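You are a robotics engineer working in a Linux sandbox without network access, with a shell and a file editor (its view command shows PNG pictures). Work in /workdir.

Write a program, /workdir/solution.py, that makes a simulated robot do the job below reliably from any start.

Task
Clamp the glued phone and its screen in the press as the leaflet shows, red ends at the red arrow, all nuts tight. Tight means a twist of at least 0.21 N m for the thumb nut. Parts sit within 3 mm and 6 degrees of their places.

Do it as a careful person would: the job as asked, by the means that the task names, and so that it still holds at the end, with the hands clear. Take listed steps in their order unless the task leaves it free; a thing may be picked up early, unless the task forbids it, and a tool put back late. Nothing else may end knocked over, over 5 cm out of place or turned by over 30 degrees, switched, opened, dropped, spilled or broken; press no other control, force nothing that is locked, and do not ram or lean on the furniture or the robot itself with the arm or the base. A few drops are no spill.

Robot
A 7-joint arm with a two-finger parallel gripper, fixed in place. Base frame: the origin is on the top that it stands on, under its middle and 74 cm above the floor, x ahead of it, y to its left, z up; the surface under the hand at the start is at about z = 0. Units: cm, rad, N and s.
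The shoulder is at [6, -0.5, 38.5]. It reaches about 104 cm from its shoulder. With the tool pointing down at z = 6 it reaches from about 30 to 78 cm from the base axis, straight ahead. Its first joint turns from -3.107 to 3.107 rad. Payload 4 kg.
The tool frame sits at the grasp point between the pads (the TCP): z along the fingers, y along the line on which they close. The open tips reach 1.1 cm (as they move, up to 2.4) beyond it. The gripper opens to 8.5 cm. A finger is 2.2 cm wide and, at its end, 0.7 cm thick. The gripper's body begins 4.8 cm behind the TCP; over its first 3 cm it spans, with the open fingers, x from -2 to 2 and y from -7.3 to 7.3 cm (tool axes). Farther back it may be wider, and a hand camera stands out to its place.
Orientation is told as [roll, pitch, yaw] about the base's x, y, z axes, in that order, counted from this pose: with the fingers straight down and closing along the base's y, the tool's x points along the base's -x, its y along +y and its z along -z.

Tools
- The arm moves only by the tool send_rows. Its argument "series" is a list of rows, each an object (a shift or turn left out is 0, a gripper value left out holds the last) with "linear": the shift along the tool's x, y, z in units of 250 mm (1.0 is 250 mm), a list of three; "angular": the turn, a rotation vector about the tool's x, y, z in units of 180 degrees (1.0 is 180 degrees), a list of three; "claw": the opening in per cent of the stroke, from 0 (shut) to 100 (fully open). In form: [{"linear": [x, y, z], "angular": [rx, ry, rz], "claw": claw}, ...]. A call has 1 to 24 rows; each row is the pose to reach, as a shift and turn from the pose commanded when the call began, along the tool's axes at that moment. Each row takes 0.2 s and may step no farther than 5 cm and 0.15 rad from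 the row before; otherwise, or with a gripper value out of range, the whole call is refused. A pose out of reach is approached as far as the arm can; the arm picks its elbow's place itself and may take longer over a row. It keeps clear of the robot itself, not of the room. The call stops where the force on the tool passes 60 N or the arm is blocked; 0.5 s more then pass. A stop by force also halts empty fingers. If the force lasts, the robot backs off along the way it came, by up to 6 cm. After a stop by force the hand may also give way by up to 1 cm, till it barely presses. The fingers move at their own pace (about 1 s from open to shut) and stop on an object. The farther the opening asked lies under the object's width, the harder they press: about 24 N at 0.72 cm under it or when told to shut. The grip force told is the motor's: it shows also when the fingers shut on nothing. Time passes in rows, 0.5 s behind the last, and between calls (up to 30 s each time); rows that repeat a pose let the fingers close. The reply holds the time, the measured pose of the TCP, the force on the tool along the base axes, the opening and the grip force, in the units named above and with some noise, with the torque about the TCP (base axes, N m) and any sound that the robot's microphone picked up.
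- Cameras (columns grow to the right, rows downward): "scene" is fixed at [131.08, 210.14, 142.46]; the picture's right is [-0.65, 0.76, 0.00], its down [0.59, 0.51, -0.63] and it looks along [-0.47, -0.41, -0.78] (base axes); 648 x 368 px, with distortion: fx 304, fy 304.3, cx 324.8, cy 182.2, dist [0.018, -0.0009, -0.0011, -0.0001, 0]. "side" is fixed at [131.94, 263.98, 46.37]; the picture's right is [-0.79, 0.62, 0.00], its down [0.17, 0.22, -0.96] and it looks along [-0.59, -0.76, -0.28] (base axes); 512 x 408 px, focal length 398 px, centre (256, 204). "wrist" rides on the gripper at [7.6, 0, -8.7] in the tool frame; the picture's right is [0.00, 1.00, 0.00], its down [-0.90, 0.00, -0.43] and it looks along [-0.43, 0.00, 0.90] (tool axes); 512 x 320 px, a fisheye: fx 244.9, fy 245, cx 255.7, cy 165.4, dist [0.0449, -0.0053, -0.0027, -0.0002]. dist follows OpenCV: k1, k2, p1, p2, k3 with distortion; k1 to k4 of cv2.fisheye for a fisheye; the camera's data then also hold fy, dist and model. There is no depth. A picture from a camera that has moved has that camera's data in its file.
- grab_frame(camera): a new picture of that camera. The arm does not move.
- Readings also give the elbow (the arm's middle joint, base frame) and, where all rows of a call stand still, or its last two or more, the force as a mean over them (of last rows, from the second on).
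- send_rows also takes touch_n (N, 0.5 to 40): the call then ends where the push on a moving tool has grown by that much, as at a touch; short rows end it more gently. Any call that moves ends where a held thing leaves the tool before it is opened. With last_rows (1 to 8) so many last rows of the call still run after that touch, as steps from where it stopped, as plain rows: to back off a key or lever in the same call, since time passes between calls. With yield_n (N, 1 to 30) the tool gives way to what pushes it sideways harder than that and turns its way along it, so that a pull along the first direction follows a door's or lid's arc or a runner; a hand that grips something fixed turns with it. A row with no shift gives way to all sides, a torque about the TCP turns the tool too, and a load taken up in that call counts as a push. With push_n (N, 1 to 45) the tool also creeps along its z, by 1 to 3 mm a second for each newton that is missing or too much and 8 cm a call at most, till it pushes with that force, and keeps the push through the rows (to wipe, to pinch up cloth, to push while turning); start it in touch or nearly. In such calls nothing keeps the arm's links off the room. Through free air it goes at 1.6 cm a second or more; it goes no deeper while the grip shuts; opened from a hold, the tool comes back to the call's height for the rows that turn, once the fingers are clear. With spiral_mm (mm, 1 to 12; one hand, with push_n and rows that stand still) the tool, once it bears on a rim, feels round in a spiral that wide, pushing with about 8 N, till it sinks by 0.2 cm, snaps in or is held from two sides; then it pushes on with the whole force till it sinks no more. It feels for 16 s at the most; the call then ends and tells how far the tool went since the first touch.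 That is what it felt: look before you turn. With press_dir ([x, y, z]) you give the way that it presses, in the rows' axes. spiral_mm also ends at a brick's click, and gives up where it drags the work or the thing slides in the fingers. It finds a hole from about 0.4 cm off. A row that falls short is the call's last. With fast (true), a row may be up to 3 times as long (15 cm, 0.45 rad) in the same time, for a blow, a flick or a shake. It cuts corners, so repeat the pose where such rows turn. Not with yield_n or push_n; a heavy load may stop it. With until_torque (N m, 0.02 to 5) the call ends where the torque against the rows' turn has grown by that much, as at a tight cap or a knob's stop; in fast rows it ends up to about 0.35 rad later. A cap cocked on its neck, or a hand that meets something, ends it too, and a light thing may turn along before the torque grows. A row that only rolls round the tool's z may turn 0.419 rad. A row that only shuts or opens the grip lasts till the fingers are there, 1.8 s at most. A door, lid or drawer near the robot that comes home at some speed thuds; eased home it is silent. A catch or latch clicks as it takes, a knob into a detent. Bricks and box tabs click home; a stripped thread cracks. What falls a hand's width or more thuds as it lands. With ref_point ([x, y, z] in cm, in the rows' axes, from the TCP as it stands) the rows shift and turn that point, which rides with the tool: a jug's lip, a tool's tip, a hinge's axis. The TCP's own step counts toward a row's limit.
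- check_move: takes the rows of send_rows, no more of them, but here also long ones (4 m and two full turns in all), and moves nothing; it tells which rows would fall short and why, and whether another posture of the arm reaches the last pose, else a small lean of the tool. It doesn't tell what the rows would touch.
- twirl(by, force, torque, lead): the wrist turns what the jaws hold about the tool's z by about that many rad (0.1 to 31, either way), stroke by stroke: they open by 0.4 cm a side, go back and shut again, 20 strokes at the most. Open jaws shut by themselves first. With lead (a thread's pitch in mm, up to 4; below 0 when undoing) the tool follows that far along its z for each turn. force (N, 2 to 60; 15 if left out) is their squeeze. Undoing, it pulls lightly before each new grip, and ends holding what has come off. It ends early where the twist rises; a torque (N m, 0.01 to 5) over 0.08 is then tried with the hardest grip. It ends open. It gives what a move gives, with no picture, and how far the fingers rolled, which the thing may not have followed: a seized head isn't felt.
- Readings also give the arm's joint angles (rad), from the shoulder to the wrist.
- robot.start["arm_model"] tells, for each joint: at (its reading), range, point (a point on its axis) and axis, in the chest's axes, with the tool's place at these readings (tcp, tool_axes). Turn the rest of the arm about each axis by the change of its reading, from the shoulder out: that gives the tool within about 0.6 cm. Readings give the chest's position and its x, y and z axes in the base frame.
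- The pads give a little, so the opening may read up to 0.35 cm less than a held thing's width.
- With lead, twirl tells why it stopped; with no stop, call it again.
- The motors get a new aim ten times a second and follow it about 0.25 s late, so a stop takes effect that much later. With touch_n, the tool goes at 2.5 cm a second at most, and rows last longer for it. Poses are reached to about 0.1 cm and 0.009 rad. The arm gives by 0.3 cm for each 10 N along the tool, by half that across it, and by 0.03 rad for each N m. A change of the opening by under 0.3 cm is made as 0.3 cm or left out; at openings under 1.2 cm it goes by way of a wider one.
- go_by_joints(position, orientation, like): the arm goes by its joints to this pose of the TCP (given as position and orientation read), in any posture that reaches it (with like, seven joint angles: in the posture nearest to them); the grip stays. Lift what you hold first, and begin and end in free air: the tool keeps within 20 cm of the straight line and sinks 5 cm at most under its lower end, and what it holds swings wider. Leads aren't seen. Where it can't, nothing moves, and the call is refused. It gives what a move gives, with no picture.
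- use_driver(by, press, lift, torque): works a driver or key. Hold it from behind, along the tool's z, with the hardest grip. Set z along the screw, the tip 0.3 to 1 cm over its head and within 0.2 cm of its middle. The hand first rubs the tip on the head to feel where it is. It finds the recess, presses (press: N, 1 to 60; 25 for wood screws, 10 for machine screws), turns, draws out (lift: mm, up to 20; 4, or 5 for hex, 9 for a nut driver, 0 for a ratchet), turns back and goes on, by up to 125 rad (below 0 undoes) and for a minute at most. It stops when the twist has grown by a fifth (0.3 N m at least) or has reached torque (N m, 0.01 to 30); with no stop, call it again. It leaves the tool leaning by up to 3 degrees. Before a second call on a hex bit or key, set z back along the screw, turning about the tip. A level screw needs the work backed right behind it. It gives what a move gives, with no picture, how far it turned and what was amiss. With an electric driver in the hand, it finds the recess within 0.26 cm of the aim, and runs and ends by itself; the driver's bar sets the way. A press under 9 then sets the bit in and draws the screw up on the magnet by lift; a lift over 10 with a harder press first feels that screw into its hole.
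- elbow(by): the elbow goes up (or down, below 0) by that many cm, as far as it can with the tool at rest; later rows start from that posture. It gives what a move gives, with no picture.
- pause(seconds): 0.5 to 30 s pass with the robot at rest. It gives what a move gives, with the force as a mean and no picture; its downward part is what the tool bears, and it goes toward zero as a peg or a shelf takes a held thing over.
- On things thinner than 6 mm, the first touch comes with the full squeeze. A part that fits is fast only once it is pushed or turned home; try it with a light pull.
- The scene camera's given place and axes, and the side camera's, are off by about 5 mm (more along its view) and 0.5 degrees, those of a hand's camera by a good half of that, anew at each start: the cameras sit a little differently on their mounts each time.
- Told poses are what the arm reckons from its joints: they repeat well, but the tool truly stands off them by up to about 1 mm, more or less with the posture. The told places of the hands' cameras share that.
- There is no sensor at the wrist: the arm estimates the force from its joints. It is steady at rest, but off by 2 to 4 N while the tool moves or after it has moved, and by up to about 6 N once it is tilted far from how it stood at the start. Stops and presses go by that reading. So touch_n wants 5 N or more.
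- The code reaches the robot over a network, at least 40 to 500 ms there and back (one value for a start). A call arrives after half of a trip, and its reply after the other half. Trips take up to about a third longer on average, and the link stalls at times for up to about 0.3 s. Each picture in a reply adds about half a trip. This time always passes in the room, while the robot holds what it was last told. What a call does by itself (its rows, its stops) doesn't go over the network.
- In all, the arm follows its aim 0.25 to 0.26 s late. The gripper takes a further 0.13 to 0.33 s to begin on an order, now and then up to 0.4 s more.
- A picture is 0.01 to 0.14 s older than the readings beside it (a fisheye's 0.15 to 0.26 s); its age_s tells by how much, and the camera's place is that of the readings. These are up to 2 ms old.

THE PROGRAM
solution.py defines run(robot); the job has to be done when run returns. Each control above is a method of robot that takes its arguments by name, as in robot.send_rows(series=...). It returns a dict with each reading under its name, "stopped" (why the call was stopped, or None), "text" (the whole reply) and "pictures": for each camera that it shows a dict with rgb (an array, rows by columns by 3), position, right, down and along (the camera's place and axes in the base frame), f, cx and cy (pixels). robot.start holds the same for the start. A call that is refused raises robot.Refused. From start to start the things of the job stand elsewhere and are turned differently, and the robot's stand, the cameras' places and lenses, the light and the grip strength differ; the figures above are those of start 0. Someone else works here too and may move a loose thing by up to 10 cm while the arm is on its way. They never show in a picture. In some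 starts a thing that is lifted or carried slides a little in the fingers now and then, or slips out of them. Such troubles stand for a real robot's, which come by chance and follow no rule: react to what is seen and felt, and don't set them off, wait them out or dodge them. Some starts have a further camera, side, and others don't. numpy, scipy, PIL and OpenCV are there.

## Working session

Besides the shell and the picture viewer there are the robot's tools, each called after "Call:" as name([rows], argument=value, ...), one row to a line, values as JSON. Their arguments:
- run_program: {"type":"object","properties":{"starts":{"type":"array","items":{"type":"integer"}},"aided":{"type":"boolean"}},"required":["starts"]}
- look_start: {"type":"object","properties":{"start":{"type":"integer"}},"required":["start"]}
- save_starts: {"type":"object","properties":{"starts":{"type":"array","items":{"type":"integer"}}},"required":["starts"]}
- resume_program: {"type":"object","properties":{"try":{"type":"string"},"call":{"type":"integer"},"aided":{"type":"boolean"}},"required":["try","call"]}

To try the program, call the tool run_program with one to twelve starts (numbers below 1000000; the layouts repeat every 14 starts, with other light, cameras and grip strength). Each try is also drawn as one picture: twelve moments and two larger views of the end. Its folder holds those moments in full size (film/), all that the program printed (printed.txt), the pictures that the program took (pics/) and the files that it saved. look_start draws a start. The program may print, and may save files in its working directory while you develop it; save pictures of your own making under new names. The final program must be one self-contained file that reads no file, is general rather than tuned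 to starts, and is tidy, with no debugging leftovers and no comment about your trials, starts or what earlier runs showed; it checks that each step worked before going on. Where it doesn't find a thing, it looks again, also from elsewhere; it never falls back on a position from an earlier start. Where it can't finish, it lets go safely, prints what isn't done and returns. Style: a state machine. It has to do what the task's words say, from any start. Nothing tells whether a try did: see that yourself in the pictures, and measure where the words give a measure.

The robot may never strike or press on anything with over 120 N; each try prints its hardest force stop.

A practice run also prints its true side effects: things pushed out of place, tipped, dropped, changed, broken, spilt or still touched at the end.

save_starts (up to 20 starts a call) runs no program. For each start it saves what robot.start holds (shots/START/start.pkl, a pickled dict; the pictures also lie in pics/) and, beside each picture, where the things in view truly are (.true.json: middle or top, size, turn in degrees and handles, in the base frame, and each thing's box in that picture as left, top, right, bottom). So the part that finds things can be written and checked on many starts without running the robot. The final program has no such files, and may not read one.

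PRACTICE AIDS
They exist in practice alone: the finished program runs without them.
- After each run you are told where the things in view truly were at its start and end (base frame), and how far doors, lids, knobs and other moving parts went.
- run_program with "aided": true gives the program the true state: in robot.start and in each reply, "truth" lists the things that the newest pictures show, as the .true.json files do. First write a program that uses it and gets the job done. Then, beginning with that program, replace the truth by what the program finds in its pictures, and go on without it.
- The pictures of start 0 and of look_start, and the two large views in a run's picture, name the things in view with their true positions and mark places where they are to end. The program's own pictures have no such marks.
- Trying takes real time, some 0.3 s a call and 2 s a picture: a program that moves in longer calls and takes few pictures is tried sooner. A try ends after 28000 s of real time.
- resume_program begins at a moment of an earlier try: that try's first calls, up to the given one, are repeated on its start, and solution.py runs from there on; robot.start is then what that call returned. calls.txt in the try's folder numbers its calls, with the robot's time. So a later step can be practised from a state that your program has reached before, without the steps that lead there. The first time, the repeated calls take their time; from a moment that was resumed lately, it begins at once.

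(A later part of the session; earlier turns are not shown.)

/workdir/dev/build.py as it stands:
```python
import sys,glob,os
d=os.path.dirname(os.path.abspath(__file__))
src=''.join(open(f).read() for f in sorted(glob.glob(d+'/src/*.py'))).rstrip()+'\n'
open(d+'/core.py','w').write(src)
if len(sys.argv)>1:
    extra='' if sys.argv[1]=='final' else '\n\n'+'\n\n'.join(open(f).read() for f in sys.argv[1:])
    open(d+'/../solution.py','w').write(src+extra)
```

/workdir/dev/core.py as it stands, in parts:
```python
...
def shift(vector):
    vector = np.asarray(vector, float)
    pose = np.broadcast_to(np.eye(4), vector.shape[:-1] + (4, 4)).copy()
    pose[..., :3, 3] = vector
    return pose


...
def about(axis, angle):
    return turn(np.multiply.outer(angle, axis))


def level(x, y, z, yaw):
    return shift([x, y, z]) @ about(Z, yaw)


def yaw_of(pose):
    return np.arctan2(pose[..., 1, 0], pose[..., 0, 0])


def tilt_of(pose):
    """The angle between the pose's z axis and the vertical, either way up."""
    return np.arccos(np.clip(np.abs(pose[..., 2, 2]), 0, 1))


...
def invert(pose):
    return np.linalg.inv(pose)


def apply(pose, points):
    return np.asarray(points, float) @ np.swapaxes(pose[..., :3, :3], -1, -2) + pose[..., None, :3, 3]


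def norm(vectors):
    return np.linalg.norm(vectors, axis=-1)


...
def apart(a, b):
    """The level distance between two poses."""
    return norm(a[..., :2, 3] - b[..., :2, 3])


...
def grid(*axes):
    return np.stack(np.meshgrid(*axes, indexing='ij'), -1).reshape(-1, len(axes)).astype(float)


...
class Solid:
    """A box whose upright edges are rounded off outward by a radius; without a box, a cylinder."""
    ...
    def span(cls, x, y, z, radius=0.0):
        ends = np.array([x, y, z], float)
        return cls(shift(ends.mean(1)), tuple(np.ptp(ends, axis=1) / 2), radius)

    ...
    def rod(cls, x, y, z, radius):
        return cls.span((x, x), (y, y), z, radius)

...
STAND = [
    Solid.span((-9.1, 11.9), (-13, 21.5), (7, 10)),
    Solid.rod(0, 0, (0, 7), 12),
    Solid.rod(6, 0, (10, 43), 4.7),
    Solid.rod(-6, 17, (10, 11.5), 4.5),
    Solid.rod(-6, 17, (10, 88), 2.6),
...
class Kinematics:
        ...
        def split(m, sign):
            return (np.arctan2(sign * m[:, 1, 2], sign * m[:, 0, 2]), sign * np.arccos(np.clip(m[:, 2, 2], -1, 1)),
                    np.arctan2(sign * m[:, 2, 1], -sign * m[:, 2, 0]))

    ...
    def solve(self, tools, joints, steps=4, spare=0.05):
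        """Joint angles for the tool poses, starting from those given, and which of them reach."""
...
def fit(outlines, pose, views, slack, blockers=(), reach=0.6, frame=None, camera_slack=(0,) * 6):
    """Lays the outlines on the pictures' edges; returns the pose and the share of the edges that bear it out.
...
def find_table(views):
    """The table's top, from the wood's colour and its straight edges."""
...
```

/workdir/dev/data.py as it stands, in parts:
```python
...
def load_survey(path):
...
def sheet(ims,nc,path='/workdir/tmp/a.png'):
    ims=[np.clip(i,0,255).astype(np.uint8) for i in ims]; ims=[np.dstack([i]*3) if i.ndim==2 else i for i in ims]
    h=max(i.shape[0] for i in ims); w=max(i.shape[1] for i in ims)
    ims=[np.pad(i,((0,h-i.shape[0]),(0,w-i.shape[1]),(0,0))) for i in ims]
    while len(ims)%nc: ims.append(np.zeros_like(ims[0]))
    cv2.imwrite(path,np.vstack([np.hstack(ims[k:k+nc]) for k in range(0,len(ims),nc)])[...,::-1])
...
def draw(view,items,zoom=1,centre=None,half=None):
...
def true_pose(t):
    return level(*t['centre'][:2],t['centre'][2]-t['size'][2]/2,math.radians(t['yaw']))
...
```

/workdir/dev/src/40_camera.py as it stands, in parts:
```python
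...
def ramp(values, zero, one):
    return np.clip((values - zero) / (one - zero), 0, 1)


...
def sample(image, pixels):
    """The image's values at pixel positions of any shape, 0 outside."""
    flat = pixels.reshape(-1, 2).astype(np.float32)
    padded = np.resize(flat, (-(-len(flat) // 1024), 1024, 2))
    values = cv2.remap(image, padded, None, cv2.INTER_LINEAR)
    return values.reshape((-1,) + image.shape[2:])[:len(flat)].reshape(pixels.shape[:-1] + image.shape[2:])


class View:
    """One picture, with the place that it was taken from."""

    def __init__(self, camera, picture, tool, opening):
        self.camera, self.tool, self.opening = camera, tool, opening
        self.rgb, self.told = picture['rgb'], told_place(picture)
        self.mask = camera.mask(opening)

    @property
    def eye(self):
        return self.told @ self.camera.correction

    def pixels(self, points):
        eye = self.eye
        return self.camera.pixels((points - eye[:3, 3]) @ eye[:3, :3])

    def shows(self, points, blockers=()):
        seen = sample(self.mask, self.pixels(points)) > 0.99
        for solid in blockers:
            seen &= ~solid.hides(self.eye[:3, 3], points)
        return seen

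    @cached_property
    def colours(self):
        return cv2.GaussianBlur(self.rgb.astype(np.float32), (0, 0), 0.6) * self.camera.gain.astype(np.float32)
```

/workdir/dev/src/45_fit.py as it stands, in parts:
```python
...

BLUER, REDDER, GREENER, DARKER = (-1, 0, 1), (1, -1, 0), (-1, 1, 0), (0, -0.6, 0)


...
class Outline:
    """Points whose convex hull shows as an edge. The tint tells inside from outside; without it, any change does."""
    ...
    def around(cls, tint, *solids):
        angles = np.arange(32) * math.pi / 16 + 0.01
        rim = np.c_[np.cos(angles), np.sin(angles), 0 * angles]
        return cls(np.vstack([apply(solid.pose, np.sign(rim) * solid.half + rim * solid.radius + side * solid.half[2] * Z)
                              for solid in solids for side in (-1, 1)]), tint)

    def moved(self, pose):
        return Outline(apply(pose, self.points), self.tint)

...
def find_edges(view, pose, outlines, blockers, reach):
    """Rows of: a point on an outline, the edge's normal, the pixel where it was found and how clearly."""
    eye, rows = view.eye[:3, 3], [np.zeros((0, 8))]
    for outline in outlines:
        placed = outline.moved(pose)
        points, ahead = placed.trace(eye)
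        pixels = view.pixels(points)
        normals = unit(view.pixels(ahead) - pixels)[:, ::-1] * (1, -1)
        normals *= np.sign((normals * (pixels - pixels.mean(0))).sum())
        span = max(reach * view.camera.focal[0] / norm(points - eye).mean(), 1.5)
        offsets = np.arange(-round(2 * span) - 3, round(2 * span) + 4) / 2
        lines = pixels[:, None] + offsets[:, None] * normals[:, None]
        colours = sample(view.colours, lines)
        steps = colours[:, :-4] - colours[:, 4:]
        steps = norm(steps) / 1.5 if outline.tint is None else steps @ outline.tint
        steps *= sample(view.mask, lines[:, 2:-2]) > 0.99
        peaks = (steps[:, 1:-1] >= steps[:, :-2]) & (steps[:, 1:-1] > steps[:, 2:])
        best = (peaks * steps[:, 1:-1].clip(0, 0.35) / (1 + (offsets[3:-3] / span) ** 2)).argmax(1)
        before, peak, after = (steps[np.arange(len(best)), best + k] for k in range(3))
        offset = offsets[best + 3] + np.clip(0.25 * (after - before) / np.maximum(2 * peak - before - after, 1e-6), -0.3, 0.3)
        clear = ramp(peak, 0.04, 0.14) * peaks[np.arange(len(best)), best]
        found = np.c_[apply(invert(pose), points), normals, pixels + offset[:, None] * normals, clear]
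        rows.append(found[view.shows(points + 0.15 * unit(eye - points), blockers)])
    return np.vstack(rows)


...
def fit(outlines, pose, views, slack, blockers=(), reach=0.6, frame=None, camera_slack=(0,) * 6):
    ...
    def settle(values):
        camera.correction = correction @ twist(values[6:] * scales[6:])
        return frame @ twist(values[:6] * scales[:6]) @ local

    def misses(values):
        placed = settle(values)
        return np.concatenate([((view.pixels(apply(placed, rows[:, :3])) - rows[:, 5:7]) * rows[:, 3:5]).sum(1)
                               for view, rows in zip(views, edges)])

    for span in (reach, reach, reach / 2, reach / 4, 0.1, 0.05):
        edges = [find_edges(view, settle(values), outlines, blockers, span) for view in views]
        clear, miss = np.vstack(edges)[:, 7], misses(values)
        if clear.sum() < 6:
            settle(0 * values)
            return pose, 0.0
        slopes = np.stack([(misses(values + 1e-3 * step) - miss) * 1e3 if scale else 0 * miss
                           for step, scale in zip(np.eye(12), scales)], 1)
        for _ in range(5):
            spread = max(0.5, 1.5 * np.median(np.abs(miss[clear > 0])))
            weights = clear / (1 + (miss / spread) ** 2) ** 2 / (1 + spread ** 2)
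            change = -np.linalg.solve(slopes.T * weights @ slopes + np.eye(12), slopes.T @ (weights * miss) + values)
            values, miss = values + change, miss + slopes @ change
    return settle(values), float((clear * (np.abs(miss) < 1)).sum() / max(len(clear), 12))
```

```bash
cd /workdir && python3 - <<'E'
import re
p='dev/src/45_fit.py'; s=open(p).read()
s=s.replace('''    """Rows of: a point on an outline, the edge's normal, the pixel where it was found and how clearly."""
    eye, rows = view.eye[:3, 3], [np.zeros((0, 8))]
    for outline in outlines:''','''    """Rows of: a point on an outline, its normal, the pixel where the edge is, how clear it is, which outline."""
    eye, rows = view.eye[:3, 3], []
    for index, outline in enumerate(outlines):''')
s=s.replace("normals, clear]\n","normals, clear, np.full(len(clear), index)]\n")
a=s.index("    for span in (reach"); 
s=s[:a]+'''    for span in (reach, reach, reach / 2, reach / 4, 0.1, 0.05):
        edges = [find_edges(view, settle(values), outlines, blockers, span) for view in views]
        (clear, owner), miss = np.vstack(edges)[:, 7:].T, misses(values)
        if clear.sum() < 6:
            settle(0 * values)
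            return pose, 0.0
        slopes = np.stack([(misses(values + 1e-3 * step) - miss) * 1e3 if scale else 0 * miss
                           for step, scale in zip(np.eye(12), scales)], 1)
        slopes = np.c_[slopes, GLARE * (owner[:, None] == np.arange(len(outlines)))]
        unknowns = np.r_[values, np.zeros(len(outlines))]
        for _ in range(5):
            spread = max(0.5, 1.5 * np.median(np.abs(miss[clear > 0])))
            weights = clear / (1 + (miss / spread) ** 2) ** 2 / (1 + spread ** 2)
            change = -np.linalg.solve(slopes.T * weights @ slopes + np.eye(len(unknowns)), slopes.T @ (weights * miss) + unknowns)
            unknowns, miss = unknowns + change, miss + slopes @ change
        values = unknowns[:12]
    return settle(values), float((clear * (np.abs(miss) < 1)).sum() / max(len(clear), 12))


'''
s=s.replace("BLUER, REDDER, GREENER, DARKER = (-1, 0, 1), (1, -1, 0), (-1, 1, 0), (0, -0.6, 0)\n","BLUER, REDDER, GREENER, PALER, DARKER = (-1, 0, 1), (1, -1, 0), (-1, 1, 0), (0, 0, 1), (0, -0.6, 0)\nGLARE = 0.4  # by so many pixels an outline may show too wide or too narrow all round\n")
open(p,'w').write(s)
p='dev/src/40_camera.py'; s=open(p).read()
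s=s.rstrip()+'''

    @cached_property
    def shades(self):
        """How well each pixel fits each named colour, from 0 to 1."""
        red, green, blue = np.moveaxis(self.colours + 0.03, -1, 0)
        u, v = np.log(red / green), np.log(green / blue)
        neutral = ramp(np.abs(u), 0.14, 0.08) * ramp(np.abs(v), 0.2, 0.13)
        return {
            'wood': ramp(np.abs(u - 0.2), 0.22, 0.12) * ramp(v, 0.12, 0.19) * ramp(v, 0.55, 0.4),
            'blue': ramp(v, -0.32, -0.44),
            'navy': ramp(v, -0.03, -0.1),
            'red': ramp(u, 0.38, 0.6) * ramp(v, 0.5, 0.35),
            'green': ramp(u, -0.3, -0.55) * ramp(v, 0.1, 0.25),
            'brass': ramp(v - u, 0.17, 0.35) * ramp(u, -0.2, -0.1),
            'pale': neutral * ramp(green, 0.5, 0.7),
            'dark': ramp(green, 0.62, 0.42),
        }


'''
open(p,'w').write(s)
E
cat > dev/src/55_things.py <<'E'
# ---------------------------------------------------------------------------- the things

def patch(x, y):
    return grid(*(np.arange(low, high + 0.01, 0.4) for low, high in (x, y)))


def ring(radius):
    return radius * about(Z, np.arange(12) * math.pi / 6)[:, :2, 0]


def border(x, y):
    return np.r_[patch((-x, x), (y, y)), patch((-x, x), (-y, -y)), patch((x, x), (-y, y)), patch((-x, -x), (-y, y))]


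def slab(length, width, z, rounding=0.0):
    x, y = length / 2 - rounding, width / 2 - rounding
    return Solid.span((-x, x), (-y, y), z, rounding)


def disc(diameter, z, x=0.0, y=0.0):
    return Solid.rod(x, y, z, diameter / 2)


@dataclass(eq=False)
class Kind:
    """A kind of thing, in a frame at the middle of its underside. Red ends point along -x."""
    name: str
    body: list
    outlines: list
    pattern: list  # colours, or with '-' their absence, that show from above at these places
    pattern_height: float
    looks_alike: int = 1  # in so many positions of a full turn; 0 for round things
    count: int = 1


HOLES = [(-6.99, 0), (6.99, 0), (-4, -3.73), (4, 3.73), (-4, 3.73), (4, -3.73)]
POSTS = [(-9, -4.5), (9, 4.5), (-9, 4.5), (9, -4.5)]
BASE_TOP, POST_TOP = 1.4, 8.2

BASE = Kind(
    'base', [slab(21, 12.4, (0, BASE_TOP))] + [disc(0.8, (BASE_TOP, POST_TOP), *post) for post in POSTS],
    [Outline.around(PALER, slab(21, 12.4, (BASE_TOP,) * 2)),
     Outline(np.array([(-9.9, 0, BASE_TOP), (-8.1, 1.45, BASE_TOP), (-8.1, -1.45, BASE_TOP)]), REDDER)]
    + [Outline.around(DARKER, disc(0.85, (BASE_TOP,) * 2, *hole)) for hole in HOLES],
    [('pale', border(9.6, 5.2)), ('red', patch((-9, -8.6), (-0.4, 0.4))), ('-pale', border(11.8, 7.4))], BASE_TOP)
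PEG = Kind(
    'peg', [disc(1.4, (1, 3.8)), disc(0.8, (0, 1))],
    [Outline.around(BLUER, disc(1.4, (1, 3.2)), disc(0.8, (3.8, 3.8)))],
    [('blue', ring(0.3)), ('-blue', ring(2.6))], 2.2, 0, 6)
PAD = Kind(
    'pad', [slab(12.3, 5.8, (0, 1))],
    [Outline.around(GREENER, slab(12.3, 5.8, (0, 1), 0.8))],
    [('green', border(5.2, 2)), ('-green', border(7.2, 4))], 1.5, 2, 2)
PHONE = Kind(
    'phone', [slab(12.38, 5.86, (0, 0.7))],
    [Outline.around(DARKER, slab(11.7, 5.2, (0.7, 0.7), 0.5)),
     Outline.around(REDDER, Solid.span((-5.85, -4.1), (-2.5, 2.5), (0.6, 0.6))),
     Outline.around((0.3, 0.3, 0), Solid.span((-3.4, 4.7), (-2.5, 1.0), (0.6, 0.6)))],
    [('red', patch((-5.2, -4.8), (-1.6, 1.6))), ('pale', patch((-2, 3.6), (-1.6, 0))), ('dark', patch((-3.6, 5.2), (1.8, 1.8)))], 1.5)
SCREEN = Kind(
    'screen', [slab(12.4, 5.9, (0, 0.3))],
    [Outline.around(DARKER, slab(12.4, 5.9, (0, 0.3), 0.8)),
     Outline.around(REDDER, Solid.span((-5.7, -4.2), (-1.8, 1.8), (0.3, 0.3)))],
    [('red', patch((-5.2, -4.8), (-1.2, 1.2))), ('navy', patch((-3.2, 0), (-2, 2))), ('navy', patch((0.4, 5.2), (-2, 2)))], 1.3)
PLATE = Kind(
    'plate', [slab(20.6, 11.6, (0, 0.8)), disc(3.2, (0.8, 3.8))],
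    [Outline.around(BLUER, slab(20.6, 11.6, (0, 0.8))), Outline.around(DARKER, disc(3.2, (2, 3.8)))],
    [('pale', border(9.2, 4.8)), ('dark', ring(0.5)), ('-pale', border(11.6, 7))], 1.5, 2)
BUSH = Kind(
    'bush', [disc(2, (0, 1.4))],
    [Outline.around(REDDER, disc(2, (0, 1.4)))],
    [('red', ring(0.6)), ('-red', ring(2))], 1.0, 0, 4)
NUT = Kind(
    'nut', [disc(3, (0, 1.5))],
    [Outline.around(None, disc(2.98, (1.5, 1.5))), Outline.around(DARKER, disc(0.85, (1.5, 1.5)))],
    [('brass', ring(1)), ('-brass', ring(2.6))], 1.3, 0, 4)
CARTON = Kind(
    'carton', [slab(20, 13, (0, 9))],
    [Outline.around(PALER, slab(20, 13, (9, 9)))],
    [('pale', patch((-8.8, -3.2), (-5.2, 5.2))), ('pale', patch((3.2, 8.8), (-5.2, 5.2))), ('brass', patch((-0.4, 0.4), (-5.6, 5.6)))], 9, 2)
BOARD = shift([0, -9.6, 0]) @ about(X, math.radians(57))
LEAFLET = Kind(
    'leaflet', [Solid.span((-21, 21), (0, 32), (-0.5, 0)).moved(BOARD), Solid.span((-21, 21), (-9.6, 9.6), (0, 1))],
    [Outline.around(BLUER, Solid.span((-21, 21), (0, 31), (0, 0)).moved(BOARD))],
    [('pale', patch((-20, 20), (-8.8, -5))), ('wood', patch((-20, 20), (-13, -10.6))),
     ('wood', patch((-24.4, -22), (-11, -8))), ('wood', patch((22, 24.4), (-11, -8)))], 1.0)


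@dataclass(eq=False)
class Thing:
    kind: Kind
    pose: np.ndarray

    @property
    def solids(self):
        return [solid.moved(self.pose) for solid in self.kind.body]


def solids_of(things):
    return [solid for thing in things for solid in thing.solids]


def spot(kind, views, area, blockers, floor=0.0):
    """Rough poses at which the kind's pattern shows in the area, the likeliest first."""
    cell = 0.4
    axes = [np.arange(-half, half, cell) for half in area.half[:2]]
    points = apply(area.pose, grid(*axes, [floor + kind.pattern_height - area.pose[2, 3]]))
    maps, total = {name.strip('-'): 0.3e-9 for name, _ in kind.pattern}, 1e-9
    for view in views:
        weight = view.shows(points, blockers) * (view.eye[2, 3] - points[:, 2]).clip(0) / norm(points - view.eye[:3, 3]) ** 3
        pixels, total = view.pixels(points), total + weight
        maps = {name: values + weight * sample(view.shades[name], pixels) for name, values in maps.items()}
    maps = {name: (values / total).reshape(len(axes[0]), -1).astype(np.float32) for name, values in maps.items()}
    yaws = np.arange(0, 2 * math.pi / kind.looks_alike, 0.09) if kind.looks_alike else [0.0]
    best, best_yaw = np.zeros((2, len(axes[0]), len(axes[1])), np.float32)
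    for yaw in yaws:
        score = 1
        for name, places in kind.pattern:
            cells = np.round(places @ about(Z, yaw)[:2, :2].T / cell).astype(int)
            radius = np.abs(cells).max()
            kernel = np.zeros((2 * radius + 1,) * 2, np.float32)
            np.add.at(kernel, tuple((cells + radius).T), 1 / len(cells))
            share = cv2.filter2D(maps[name.strip('-')], -1, kernel)
            score = score * (1 - share if name[0] == '-' else share)
        best_yaw[score > best], best = yaw, np.maximum(best, score)
    peaks = np.argwhere((best > 0.12) & (best >= cv2.dilate(best, np.ones((5, 5)))))
    peaks = sorted(peaks, key=lambda peak: -best[tuple(peak)])
    return [(shift(Z * (floor - area.pose[2, 3])) @ area.pose @ level(axes[0][i], axes[1][j], 0, best_yaw[i, j]),best[i,j]) for i, j in peaks]


E
cat > tmp/t10.py <<'E'
from data import *
from layouts import truth as ltruth
import time,sys
NAMES={'base':'press base','peg':'stop peg','pad':'silicone pad','phone':'glued phone','screen':'new screen','plate':'clear press plate','bush':'spring bush','nut':'thumb nut'}
for path in sorted(glob.glob('/workdir/runs/01*/survey.pkl'))[int(sys.argv[1])::2]:
    cam,views,truth=load_survey(path); name=path.split('/')[-2]; truth=ltruth(int(name.split('start')[1]))
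    t0=time.time(); table=find_table(views); bl=list(STAND); out=[]
    for kind in (LEAFLET,CARTON,BASE,PLATE,PAD,PHONE,SCREEN,PEG,BUSH,NUT):
        c=spot(kind,views,table,bl); ts=[t for t in truth if t['name']==NAMES.get(kind.name)]
        if not ts: 
            out.append(f"{kind.name} {[round(float(s),2) for p,s in c[:1]]}/{[round(float(s),2) for p,s in c if apart(p,c[0][0])>5][:1]}")
            if c: bl+=Thing(kind,c[0][0]).solids
            continue
        d=np.array([[np.hypot(*(p[:2,3]-t['centre'][:2])) for t in ts] for p,s in c]).reshape(len(c),len(ts)); sc=np.array([s for p,s in c])
        hit=[(sc*(d[:,j]<1.5)).max(initial=0) for j in range(len(ts))]; fp=(sc*(d.min(1,initial=99)>2.5)).max(initial=0)
        out.append(f"{kind.name} {min(hit):.2f}/{fp:.2f}")
    print(name[4:],' '.join(out),f'{time.time()-t0:.0f}s',flush=True)
E
python3 dev/build.py && export OMP_NUM_THREADS=1 OPENBLAS_NUM_THREADS=1 && (./py tmp/t10.py 0 > tmp/o0 2>&1 & ./py tmp/t10.py 1 > tmp/o1 2>&1; wait; cat tmp/o0 tmp/o1)
```

```text
start0 leaflet [0.9]/[0.9] carton [0.98]/[0.36] base 0.51/0.40 plate 0.81/0.33 pad 0.84/0.43 phone 0.26/0.30 screen 0.84/0.29 peg 0.29/0.28 bush 0.62/0.86 nut 0.69/0.88 20s
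start10 leaflet [0.92]/[0.83] carton [0.87]/[0.3] base 0.83/0.44 plate 0.97/0.27 pad 0.95/0.45 phone 0.58/0.13 screen 0.47/0.20 peg 0.48/0.28 bush 0.88/0.88 nut [1.0]/[1.0] 15s
start2 leaflet [0.88]/[0.69] carton [0.96]/[] base 0.88/0.36 plate 0.98/0.35 pad 0.98/0.45 phone 0.81/0.00 screen 0.68/0.61 peg 0.65/0.30 bush 0.95/0.96 nut [1.0]/[1.0] 18s
start5 leaflet [0.91]/[0.85] carton [0.97]/[] base 0.89/0.42 plate 0.93/0.36 pad 0.96/0.44 phone 0.52/0.17 screen 0.93/0.20 peg 0.52/0.28 bush 0.86/0.98 nut 0.48/0.93 16s
start7 leaflet [0.8]/[0.71] carton [0.13]/[] base 0.74/0.39 plate 0.88/0.31 pad 0.86/0.44 phone 0.69/0.00 screen 0.91/0.22 peg 0.51/0.28 bush 0.87/0.87 nut [1.0]/[0.99] 17s
start9 leaflet [0.69]/[0.67] carton [0.93]/[0.66] base 0.66/0.34 plate 0.90/0.36 pad 0.90/0.43 phone 0.40/0.00 screen 0.57/0.49 peg 0.38/0.28 bush 0.78/0.78 nut [0.94]/[0.93] 14s
start13 leaflet [0.83]/[0.72] carton [0.74]/[0.24] base 0.79/0.38 plate 0.90/0.39 pad 0.98/0.45 phone 0.27/0.13 screen 0.70/0.23 peg 0.53/0.28 bush 0.94/0.93 nut 0.78/0.97 19s
start19 leaflet [0.88]/[0.76] carton [0.99]/[] base 0.45/0.37 plate 0.91/0.36 pad 0.85/0.43 phone 0.39/0.23 screen 0.82/0.16 peg 0.50/0.28 bush 0.80/0.83 nut 0.66/0.91 19s
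start28 leaflet [0.88]/[0.7] carton [0.98]/[0.28] base 0.69/0.43 plate 0.91/0.26 pad 0.85/0.42 phone 0.37/0.30 screen 0.95/0.29 peg 0.67/0.28 bush 0.94/0.95 nut 0.53/0.96 22s
start4 leaflet [0.89]/[0.62] carton [0.96]/[0.53] base 0.53/0.36 plate 0.91/0.36 pad 0.94/0.43 phone 0.65/0.46 screen 0.76/0.27 peg 0.46/0.41 bush 0.78/0.79 nut 0.89/0.35 19s
start1 leaflet [0.9]/[0.87] carton [0.97]/[0.41] base 0.31/0.42 plate 0.92/0.29 pad 0.89/0.44 phone 0.36/0.30 screen 0.94/0.20 peg 0.33/0.30 bush 0.77/0.93 nut [0.97]/[0.92] 18s
start11 leaflet [0.92]/[0.78] carton [0.99]/[0.21] base 0.64/0.39 plate 0.96/0.49 pad 0.91/0.44 phone 0.43/0.23 screen 0.98/0.21 peg 0.45/0.28 bush 0.84/0.92 nut [0.99]/[0.98] 13s
start3 leaflet [0.88]/[0.81] carton [0.29]/[0.2] base 0.83/0.43 plate 0.97/0.54 pad 1.00/0.45 phone 0.72/0.19 screen 0.93/0.22 peg 0.71/0.28 bush 0.93/0.87 nut 0.54/1.00 21s
start6 leaflet [0.91]/[0.73] carton [0.96]/[0.23] base 0.94/0.41 plate 0.99/0.29 pad 0.93/0.45 phone 0.54/0.26 screen 0.48/0.25 peg 0.63/0.28 bush 0.99/0.87 nut [1.0]/[1.0] 19s
start8 leaflet [0.91]/[0.8] carton [0.82]/[0.25] base 0.83/0.37 plate 0.92/0.45 pad 0.96/0.45 phone 0.72/0.15 screen 0.77/0.34 peg 0.67/0.28 bush 0.92/0.83 nut 0.65/0.98 16s
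start12 leaflet [0.88]/[0.83] carton [0.97]/[0.13] base 0.47/0.39 plate 0.88/0.35 pad 0.77/0.41 phone 0.30/0.17 screen 0.83/0.41 peg 0.56/0.28 bush 0.77/0.78 nut [0.81]/[0.73] 22s
start16 leaflet [0.87]/[0.78] carton [0.97]/[0.43] base 0.89/0.35 plate 0.95/0.35 pad 0.99/0.45 phone 0.51/0.14 screen 0.77/0.53 peg 0.62/0.28 bush 0.88/0.87 nut [0.98]/[0.82] 23s
start21 leaflet [0.76]/[0.69] carton [0.82]/[] base 0.56/0.35 plate 0.73/0.36 pad 0.72/0.43 phone 0.34/0.16 screen 0.69/0.17 peg 0.32/0.28 bush 0.77/0.76 nut [0.87]/[0.81] 20s
start29 leaflet [0.88]/[0.71] carton [0.98]/[0.12] base 0.57/0.42 plate 0.94/0.46 pad 0.96/0.46 phone 0.59/0.42 screen 0.81/0.20 peg 0.32/0.28 bush 0.52/0.70 nut [0.97]/[0.73] 20s
```

```bash
cd /workdir && sed -i 's/0.3e-9 for name/0 for name/' dev/src/55_things.py && python3 dev/build.py && cat > tmp/t11.py <<'E'
from data import *
ims=[]
for name in '010_start7 010_start3 011_start16 011_start12'.split():
    cam,views,truth=load_survey(f'/workdir/runs/{name}/survey.pkl'); table=find_table(views)
    for kind,h in ((LEAFLET,30),(CARTON,16)):
        c=spot(kind,views,table,STAND); print(name,kind.name,[(p[:2,3].round().tolist(),round(math.degrees(yaw_of(p))),round(float(s),2)) for p,s in c[:3]])
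        P=c[0][0]; Q,s=fit(kind.outlines,P,views,(2,2,0,0,0,.1),STAND,reach=2); print('   ',(invert(P)@Q)[:2,3].round(1),round(s,2))
        vs=sorted(views,key=lambda v:-v.shows(apply(Q,grid((-9,0,9),(-6,0,6),(0,9))),STAND).mean()/norm(v.eye[:3,3]-Q[:3,3])**.5)[:2]
        ims+=[draw(v,[(kind.outlines,Q)],.75) for v in vs]
sheet(ims,4)
E
./py tmp/t11.py
```

```text
010_start7 leaflet [([36.0, 62.0], 0, 0.8), ([23.0, 73.0], -92, 0.71), ([86.0, 73.0], -92, 0.7)]
    [0.5 0.5] 0.38
010_start7 carton []Traceback (most recent call last):
  File "/workdir/tmp/t11.py", line 7, in <module>
    P=c[0][0]; Q,s=fit(kind.outlines,P,views,(2,2,0,0,0,.1),STAND,reach=2); print('   ',(invert(P)@Q)[:2,3].round(1),round(s,2))
      ~^^^
IndexError: list index out of range
```

```bash
cd /workdir && cat > tmp/t11.py <<'E'
from data import *
ims=[]
for name in '010_start7 010_start3 011_start16 011_start12'.split():
    cam,views,truth=load_survey(f'/workdir/runs/{name}/survey.pkl'); table=find_table(views)
    for kind,h in ((LEAFLET,30),(CARTON,16)):
        c=spot(kind,views,table,STAND); print(name,kind.name,[(p[:2,3].round().tolist(),round(math.degrees(yaw_of(p))),round(float(s),2)) for p,s in c[:3]])
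        if not c: ims+=[v.rgb[::2,::2] for v in views[-2:]]; continue
        P=c[0][0]; Q,s=fit(kind.outlines,P,views,(2,2,0,0,0,.1),STAND,reach=2); print('   ',(invert(P)@Q)[:2,3].round(1),round(s,2))
        vs=sorted(views,key=lambda v:-v.shows(apply(Q,grid((-9,0,9),(-6,0,6),(0,9))),STAND).mean()/norm(v.eye[:3,3]-Q[:3,3])**.5)[:2]
        ims+=[draw(v,[(kind.outlines,Q)],.75) for v in vs]
sheet(ims,4)
E
./py tmp/t11.py
```

```text
010_start7 leaflet [([36.0, 62.0], 0, 0.8), ([23.0, 73.0], -92, 0.71), ([86.0, 73.0], -92, 0.7)]
    [0.5 0.5] 0.38
010_start7 carton []
010_start3 leaflet [([35.0, 59.0], 3, 0.88), ([46.0, 30.0], -2, 0.81), ([39.0, 60.0], 8, 0.7)]
    [-0.4  0. ] 0.38
010_start3 carton [([82.0, 59.0], 100, 0.19), ([82.0, 66.0], -100, 0.15)]
    [0.5 0. ] 0.53
011_start16 leaflet [([75.0, -11.0], -134, 0.87), ([128.0, 31.0], 138, 0.78), ([50.0, 8.0], -129, 0.7)]
    [-0.   0.1] 0.47
011_start16 carton [([43.0, -46.0], -139, 0.97), ([50.0, -53.0], 45, 0.43)]
    [-0.2 -0.1] 0.82
011_start12 leaflet [([73.0, 14.0], -47, 0.88), ([73.0, 31.0], -134, 0.83), ([117.0, -13.0], -134, 0.73)]
    [-0.   0.8] 0.23
011_start12 carton [([110.0, -21.0], 128, 0.97)]
    [0.2 0.1] 0.67
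```

View /workdir/tmp/a.png

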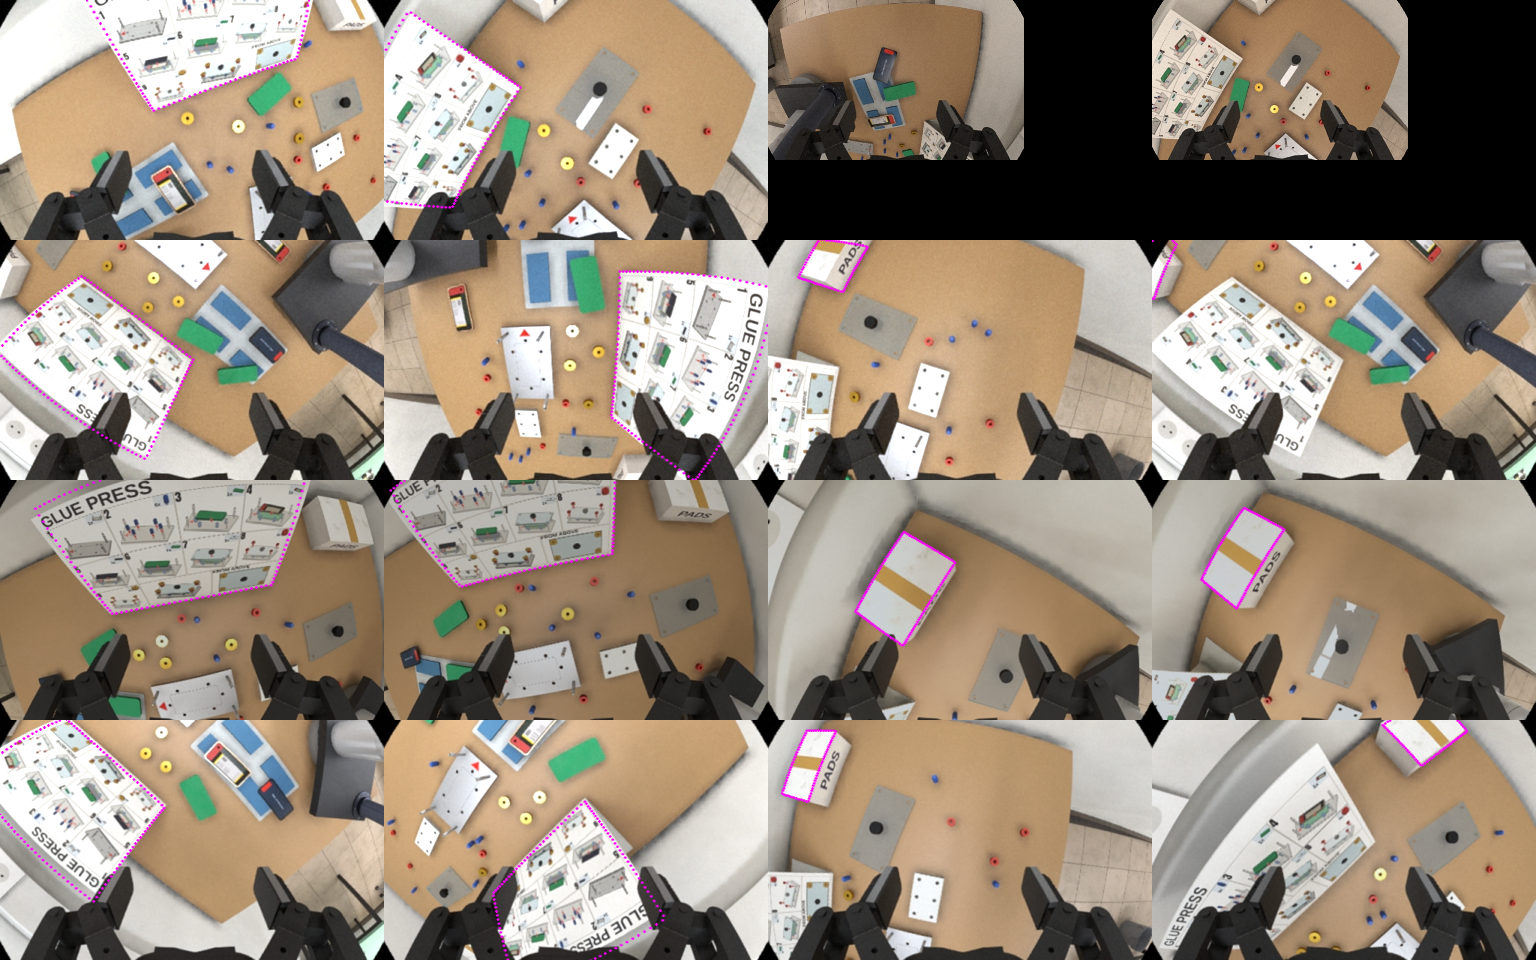

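```bash
cd /workdir && python3 - <<'E'
p='dev/src/55_things.py'; s=open(p).read()
s=s.replace("""    [('pale', patch((-20, 20), (-8.8, -5))), ('wood', patch((-20, 20), (-13, -10.6))),
     ('wood', patch((-24.4, -22), (-11, -8))), ('wood', patch((22, 24.4), (-11, -8)))], 1.0)""","""    [('pale', patch((x - 6, x + 6), (-8.8, -2))) for x in (-13, 0, 13)] + [('wood', patch((-20, 20), (-13, -10.6)))]
    + [('wood', patch((x - 1.2, x + 1.2), (-12, -8.4))) for x in (-23.2, 23.2)], 1.0)""")
open(p,'w').write(s)
E
python3 dev/build.py; cat > tmp/t11.py <<'E'
from data import *
import sys
for path in sorted(glob.glob('/workdir/runs/01*/survey.pkl'))[int(sys.argv[1])::2]:
    cam,views,truth=load_survey(path); table=find_table(views); name=path.split('/')[-2]
    t=[t for t in truth if t['name']=='press base'][0]
    fit(BASE.outlines,true_pose(t),views[1:],(1,1,0,0,0,.1),STAND,camera_slack=(.3,.3,.3,.01,.01,.01),reach=1.2)
    c=spot(LEAFLET,views,table,STAND); P=c[0][0]
    Q,s=fit(LEAFLET.outlines,P,views,(2,2,1,.1,0,.1),STAND,reach=2,frame=P@shift([0,-9.6,0])); D=invert(P@BOARD)@Q@BOARD
    print(name,round(float(c[0][1]),2),[round(float(s),2) for p,s in c if apart(p,P)>6][:1],'foot z',(Q@BOARD)[2,3].round(2),'tilt',np.degrees(tilt_of(Q@BOARD)).round(1),round(s,2),'cam',cam.correction[:3,3].round(2))
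E
export OMP_NUM_THREADS=1 OPENBLAS_NUM_THREADS=1 && (./py tmp/t11.py 0 > tmp/o0 2>&1 & ./py tmp/t11.py 1 > tmp/o1 2>&1; wait; cat tmp/o0 tmp/o1)
```

```text
010_start0 0.8 [0.76] foot z 0.24 tilt 58.6 0.53 cam [-0.04  0.21  0.26]
010_start10 0.81 [0.63] foot z 0.59 tilt 60.4 0.84 cam [ 0.11 -0.09  0.26]
010_start2 0.76 [0.57] foot z 0.34 tilt 60.0 0.9 cam [-0.01  0.   -0.37]
010_start5 0.81 [0.74] foot z -0.09 tilt 58.2 0.69 cam [ 0.17  0.01 -0.46]
010_start7 0.72 [0.56] foot z 0.41 tilt 60.1 0.76 cam [ 0.03  0.16 -0.07]
010_start9 0.61 [0.57] foot z 0.39 tilt 60.9 0.82 cam [ 0.11  0.16 -0.26]
011_start13 0.72 [0.49] foot z 0.53 tilt 60.0 0.65 cam [ 0.15 -0.05 -0.08]
011_start19 0.82 [0.65] foot z 0.18 tilt 61.0 0.53 cam [-0.14  0.36 -0.35]
011_start28 0.8 [0.49] foot z 0.32 tilt 60.7 0.69 cam [ 0.23  0.24 -0.09]
011_start4 0.78 [0.51] foot z 0.36 tilt 60.3 0.58 cam [ 0.05  0.11 -0.4 ]
010_start1 0.82 [0.76] foot z 0.37 tilt 60.6 0.59 cam [0.15 0.19 0.04]
010_start11 0.8 [0.61] foot z 0.47 tilt 60.3 0.94 cam [-0.    0.15  0.08]
010_start3 0.77 [0.63] foot z 0.54 tilt 60.1 0.72 cam [ 0.1   0.02 -0.3 ]
010_start6 0.8 [0.57] foot z 0.48 tilt 60.5 0.81 cam [ 0.01  0.11 -0.42]
010_start8 0.8 [0.54] foot z 0.52 tilt 59.6 0.71 cam [ 0.12 -0.04 -0.06]
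011_start12 0.8 [0.73] foot z 0.51 tilt 60.6 0.5 cam [ 0.04  0.47 -0.15]
011_start16 0.75 [0.48] foot z 0.46 tilt 59.9 0.72 cam [ 0.11 -0.17 -0.01]
011_start21 0.72 [0.57] foot z 0.37 tilt 60.4 0.65 cam [ 0.04  0.16 -1.16]
011_start29 0.76 [0.53] foot z 0.42 tilt 60.2 0.9 cam [ 0.07 -0.06  0.3 ]
```

```bash
cd /workdir && cat > tmp/t12.py <<'E'
from data import *
TRAY=Kind('tray',[slab(29.4,16.4,(0,.4))],[Outline.around(BLUER,slab(29.4,16.4,(0,.4)))],[('-wood',border(13.6,7.2)),('pale',patch((-13,13),(0,0))),('wood',border(16,9.6))],.5,2)
RACK=Kind('rack',[slab(11.8,7.3,(0,1.5))],[Outline.around(PALER,slab(11.8,7.3,(1.5,1.5)))],[('pale',border(5.2,2.8)),('wood',patch((-5,5),(4.8,4.8))),('wood',patch((-5,5),(-4.8,-4.8))),('wood',patch((7,7),(-3,3))),('wood',patch((-7,-7),(-3,3)))],1.5,2)
ims=[]
for name in '011_start12 010_start11 010_start5'.split():
    cam,views,truth=load_survey(f'/workdir/runs/{name}/survey.pkl'); table=find_table(views)
    t=[t for t in truth if t['name']=='press base'][0]
    fit(BASE.outlines,true_pose(t),views[1:],(1,1,0,0,0,.1),STAND,camera_slack=(.3,.3,.6,.01,.01,.01),reach=1.2)
    for kind in (RACK,TRAY):
        c=spot(kind,views,table,STAND); print(name,kind.name,[(p[:2,3].round().tolist(),round(math.degrees(yaw_of(p))),round(float(s),2)) for p,s in c[:3]])
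        P=c[0][0]; Q,s=fit(kind.outlines,P,views,(2,2,1,0,0,.1),STAND,reach=1); print('   ',(invert(P)@Q)[:3,3].round(2),round(s,2))
    Q[2,3]=0
    ax,ay=np.arange(-16,16,1/24)+1/48,np.arange(-9,9,1/24)+1/48; pts=apply(Q,grid(ax,ay,[1.2]))
    w=np.array([v.shows(pts,STAND)*((v.eye[2,3]-1)/norm(pts-v.eye[:3,3])**3)**2 for v in views]); col=np.array([sample(v.colours,v.pixels(pts)) for v in views])
    col=(col*w[...,None]).sum(0)/(w.sum(0)[:,None]+1e-20); im=np.ascontiguousarray(col.reshape(len(ax),-1,3).transpose(1,0,2)[::-1]*150); im[::48,::48]=(255,0,255); im[1::48,::48]=(255,0,255);im[::48,1::48]=(255,0,255); ims.append(im)
sheet(ims,2)
E
./py tmp/t12.py
```

```text
011_start12 rack [([61.0, -28.0], 138, 0.86), ([31.0, 66.0], 45, 0.29), ([34.0, 65.0], 138, 0.28)]
    [-0.16 -0.07  0.04] 1.0
011_start12 tray [([30.0, 10.0], 133, 0.74), ([68.0, 18.0], 133, 0.52), ([33.0, 6.0], 133, 0.51)]
    [0.57 0.46 0.21] 0.9
010_start11 rack [([36.0, 2.0], 45, 0.55), ([56.0, 39.0], -165, 0.27), ([33.0, 43.0], 45, 0.25)]
    [ 0.3  -0.36 -0.05] 1.0
010_start11 tray [([81.0, 32.0], -145, 0.76), ([48.0, -54.0], 133, 0.51), ([49.0, -52.0], 123, 0.47)]
    [-0.38  0.38 -0.02] 0.77
010_start5 rack [([22.0, -12.0], 45, 0.99), ([21.0, -15.0], 123, 0.24), ([-30.0, -21.0], 45, 0.24)]
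    [-0.37  0.09  0.  ] 0.99
010_start5 tray [([57.0, 27.0], 50, 0.92), ([32.0, -69.0], 138, 0.52), ([57.0, -27.0], 45, 0.5)]
    [0.5  0.   0.19] 0.88
```

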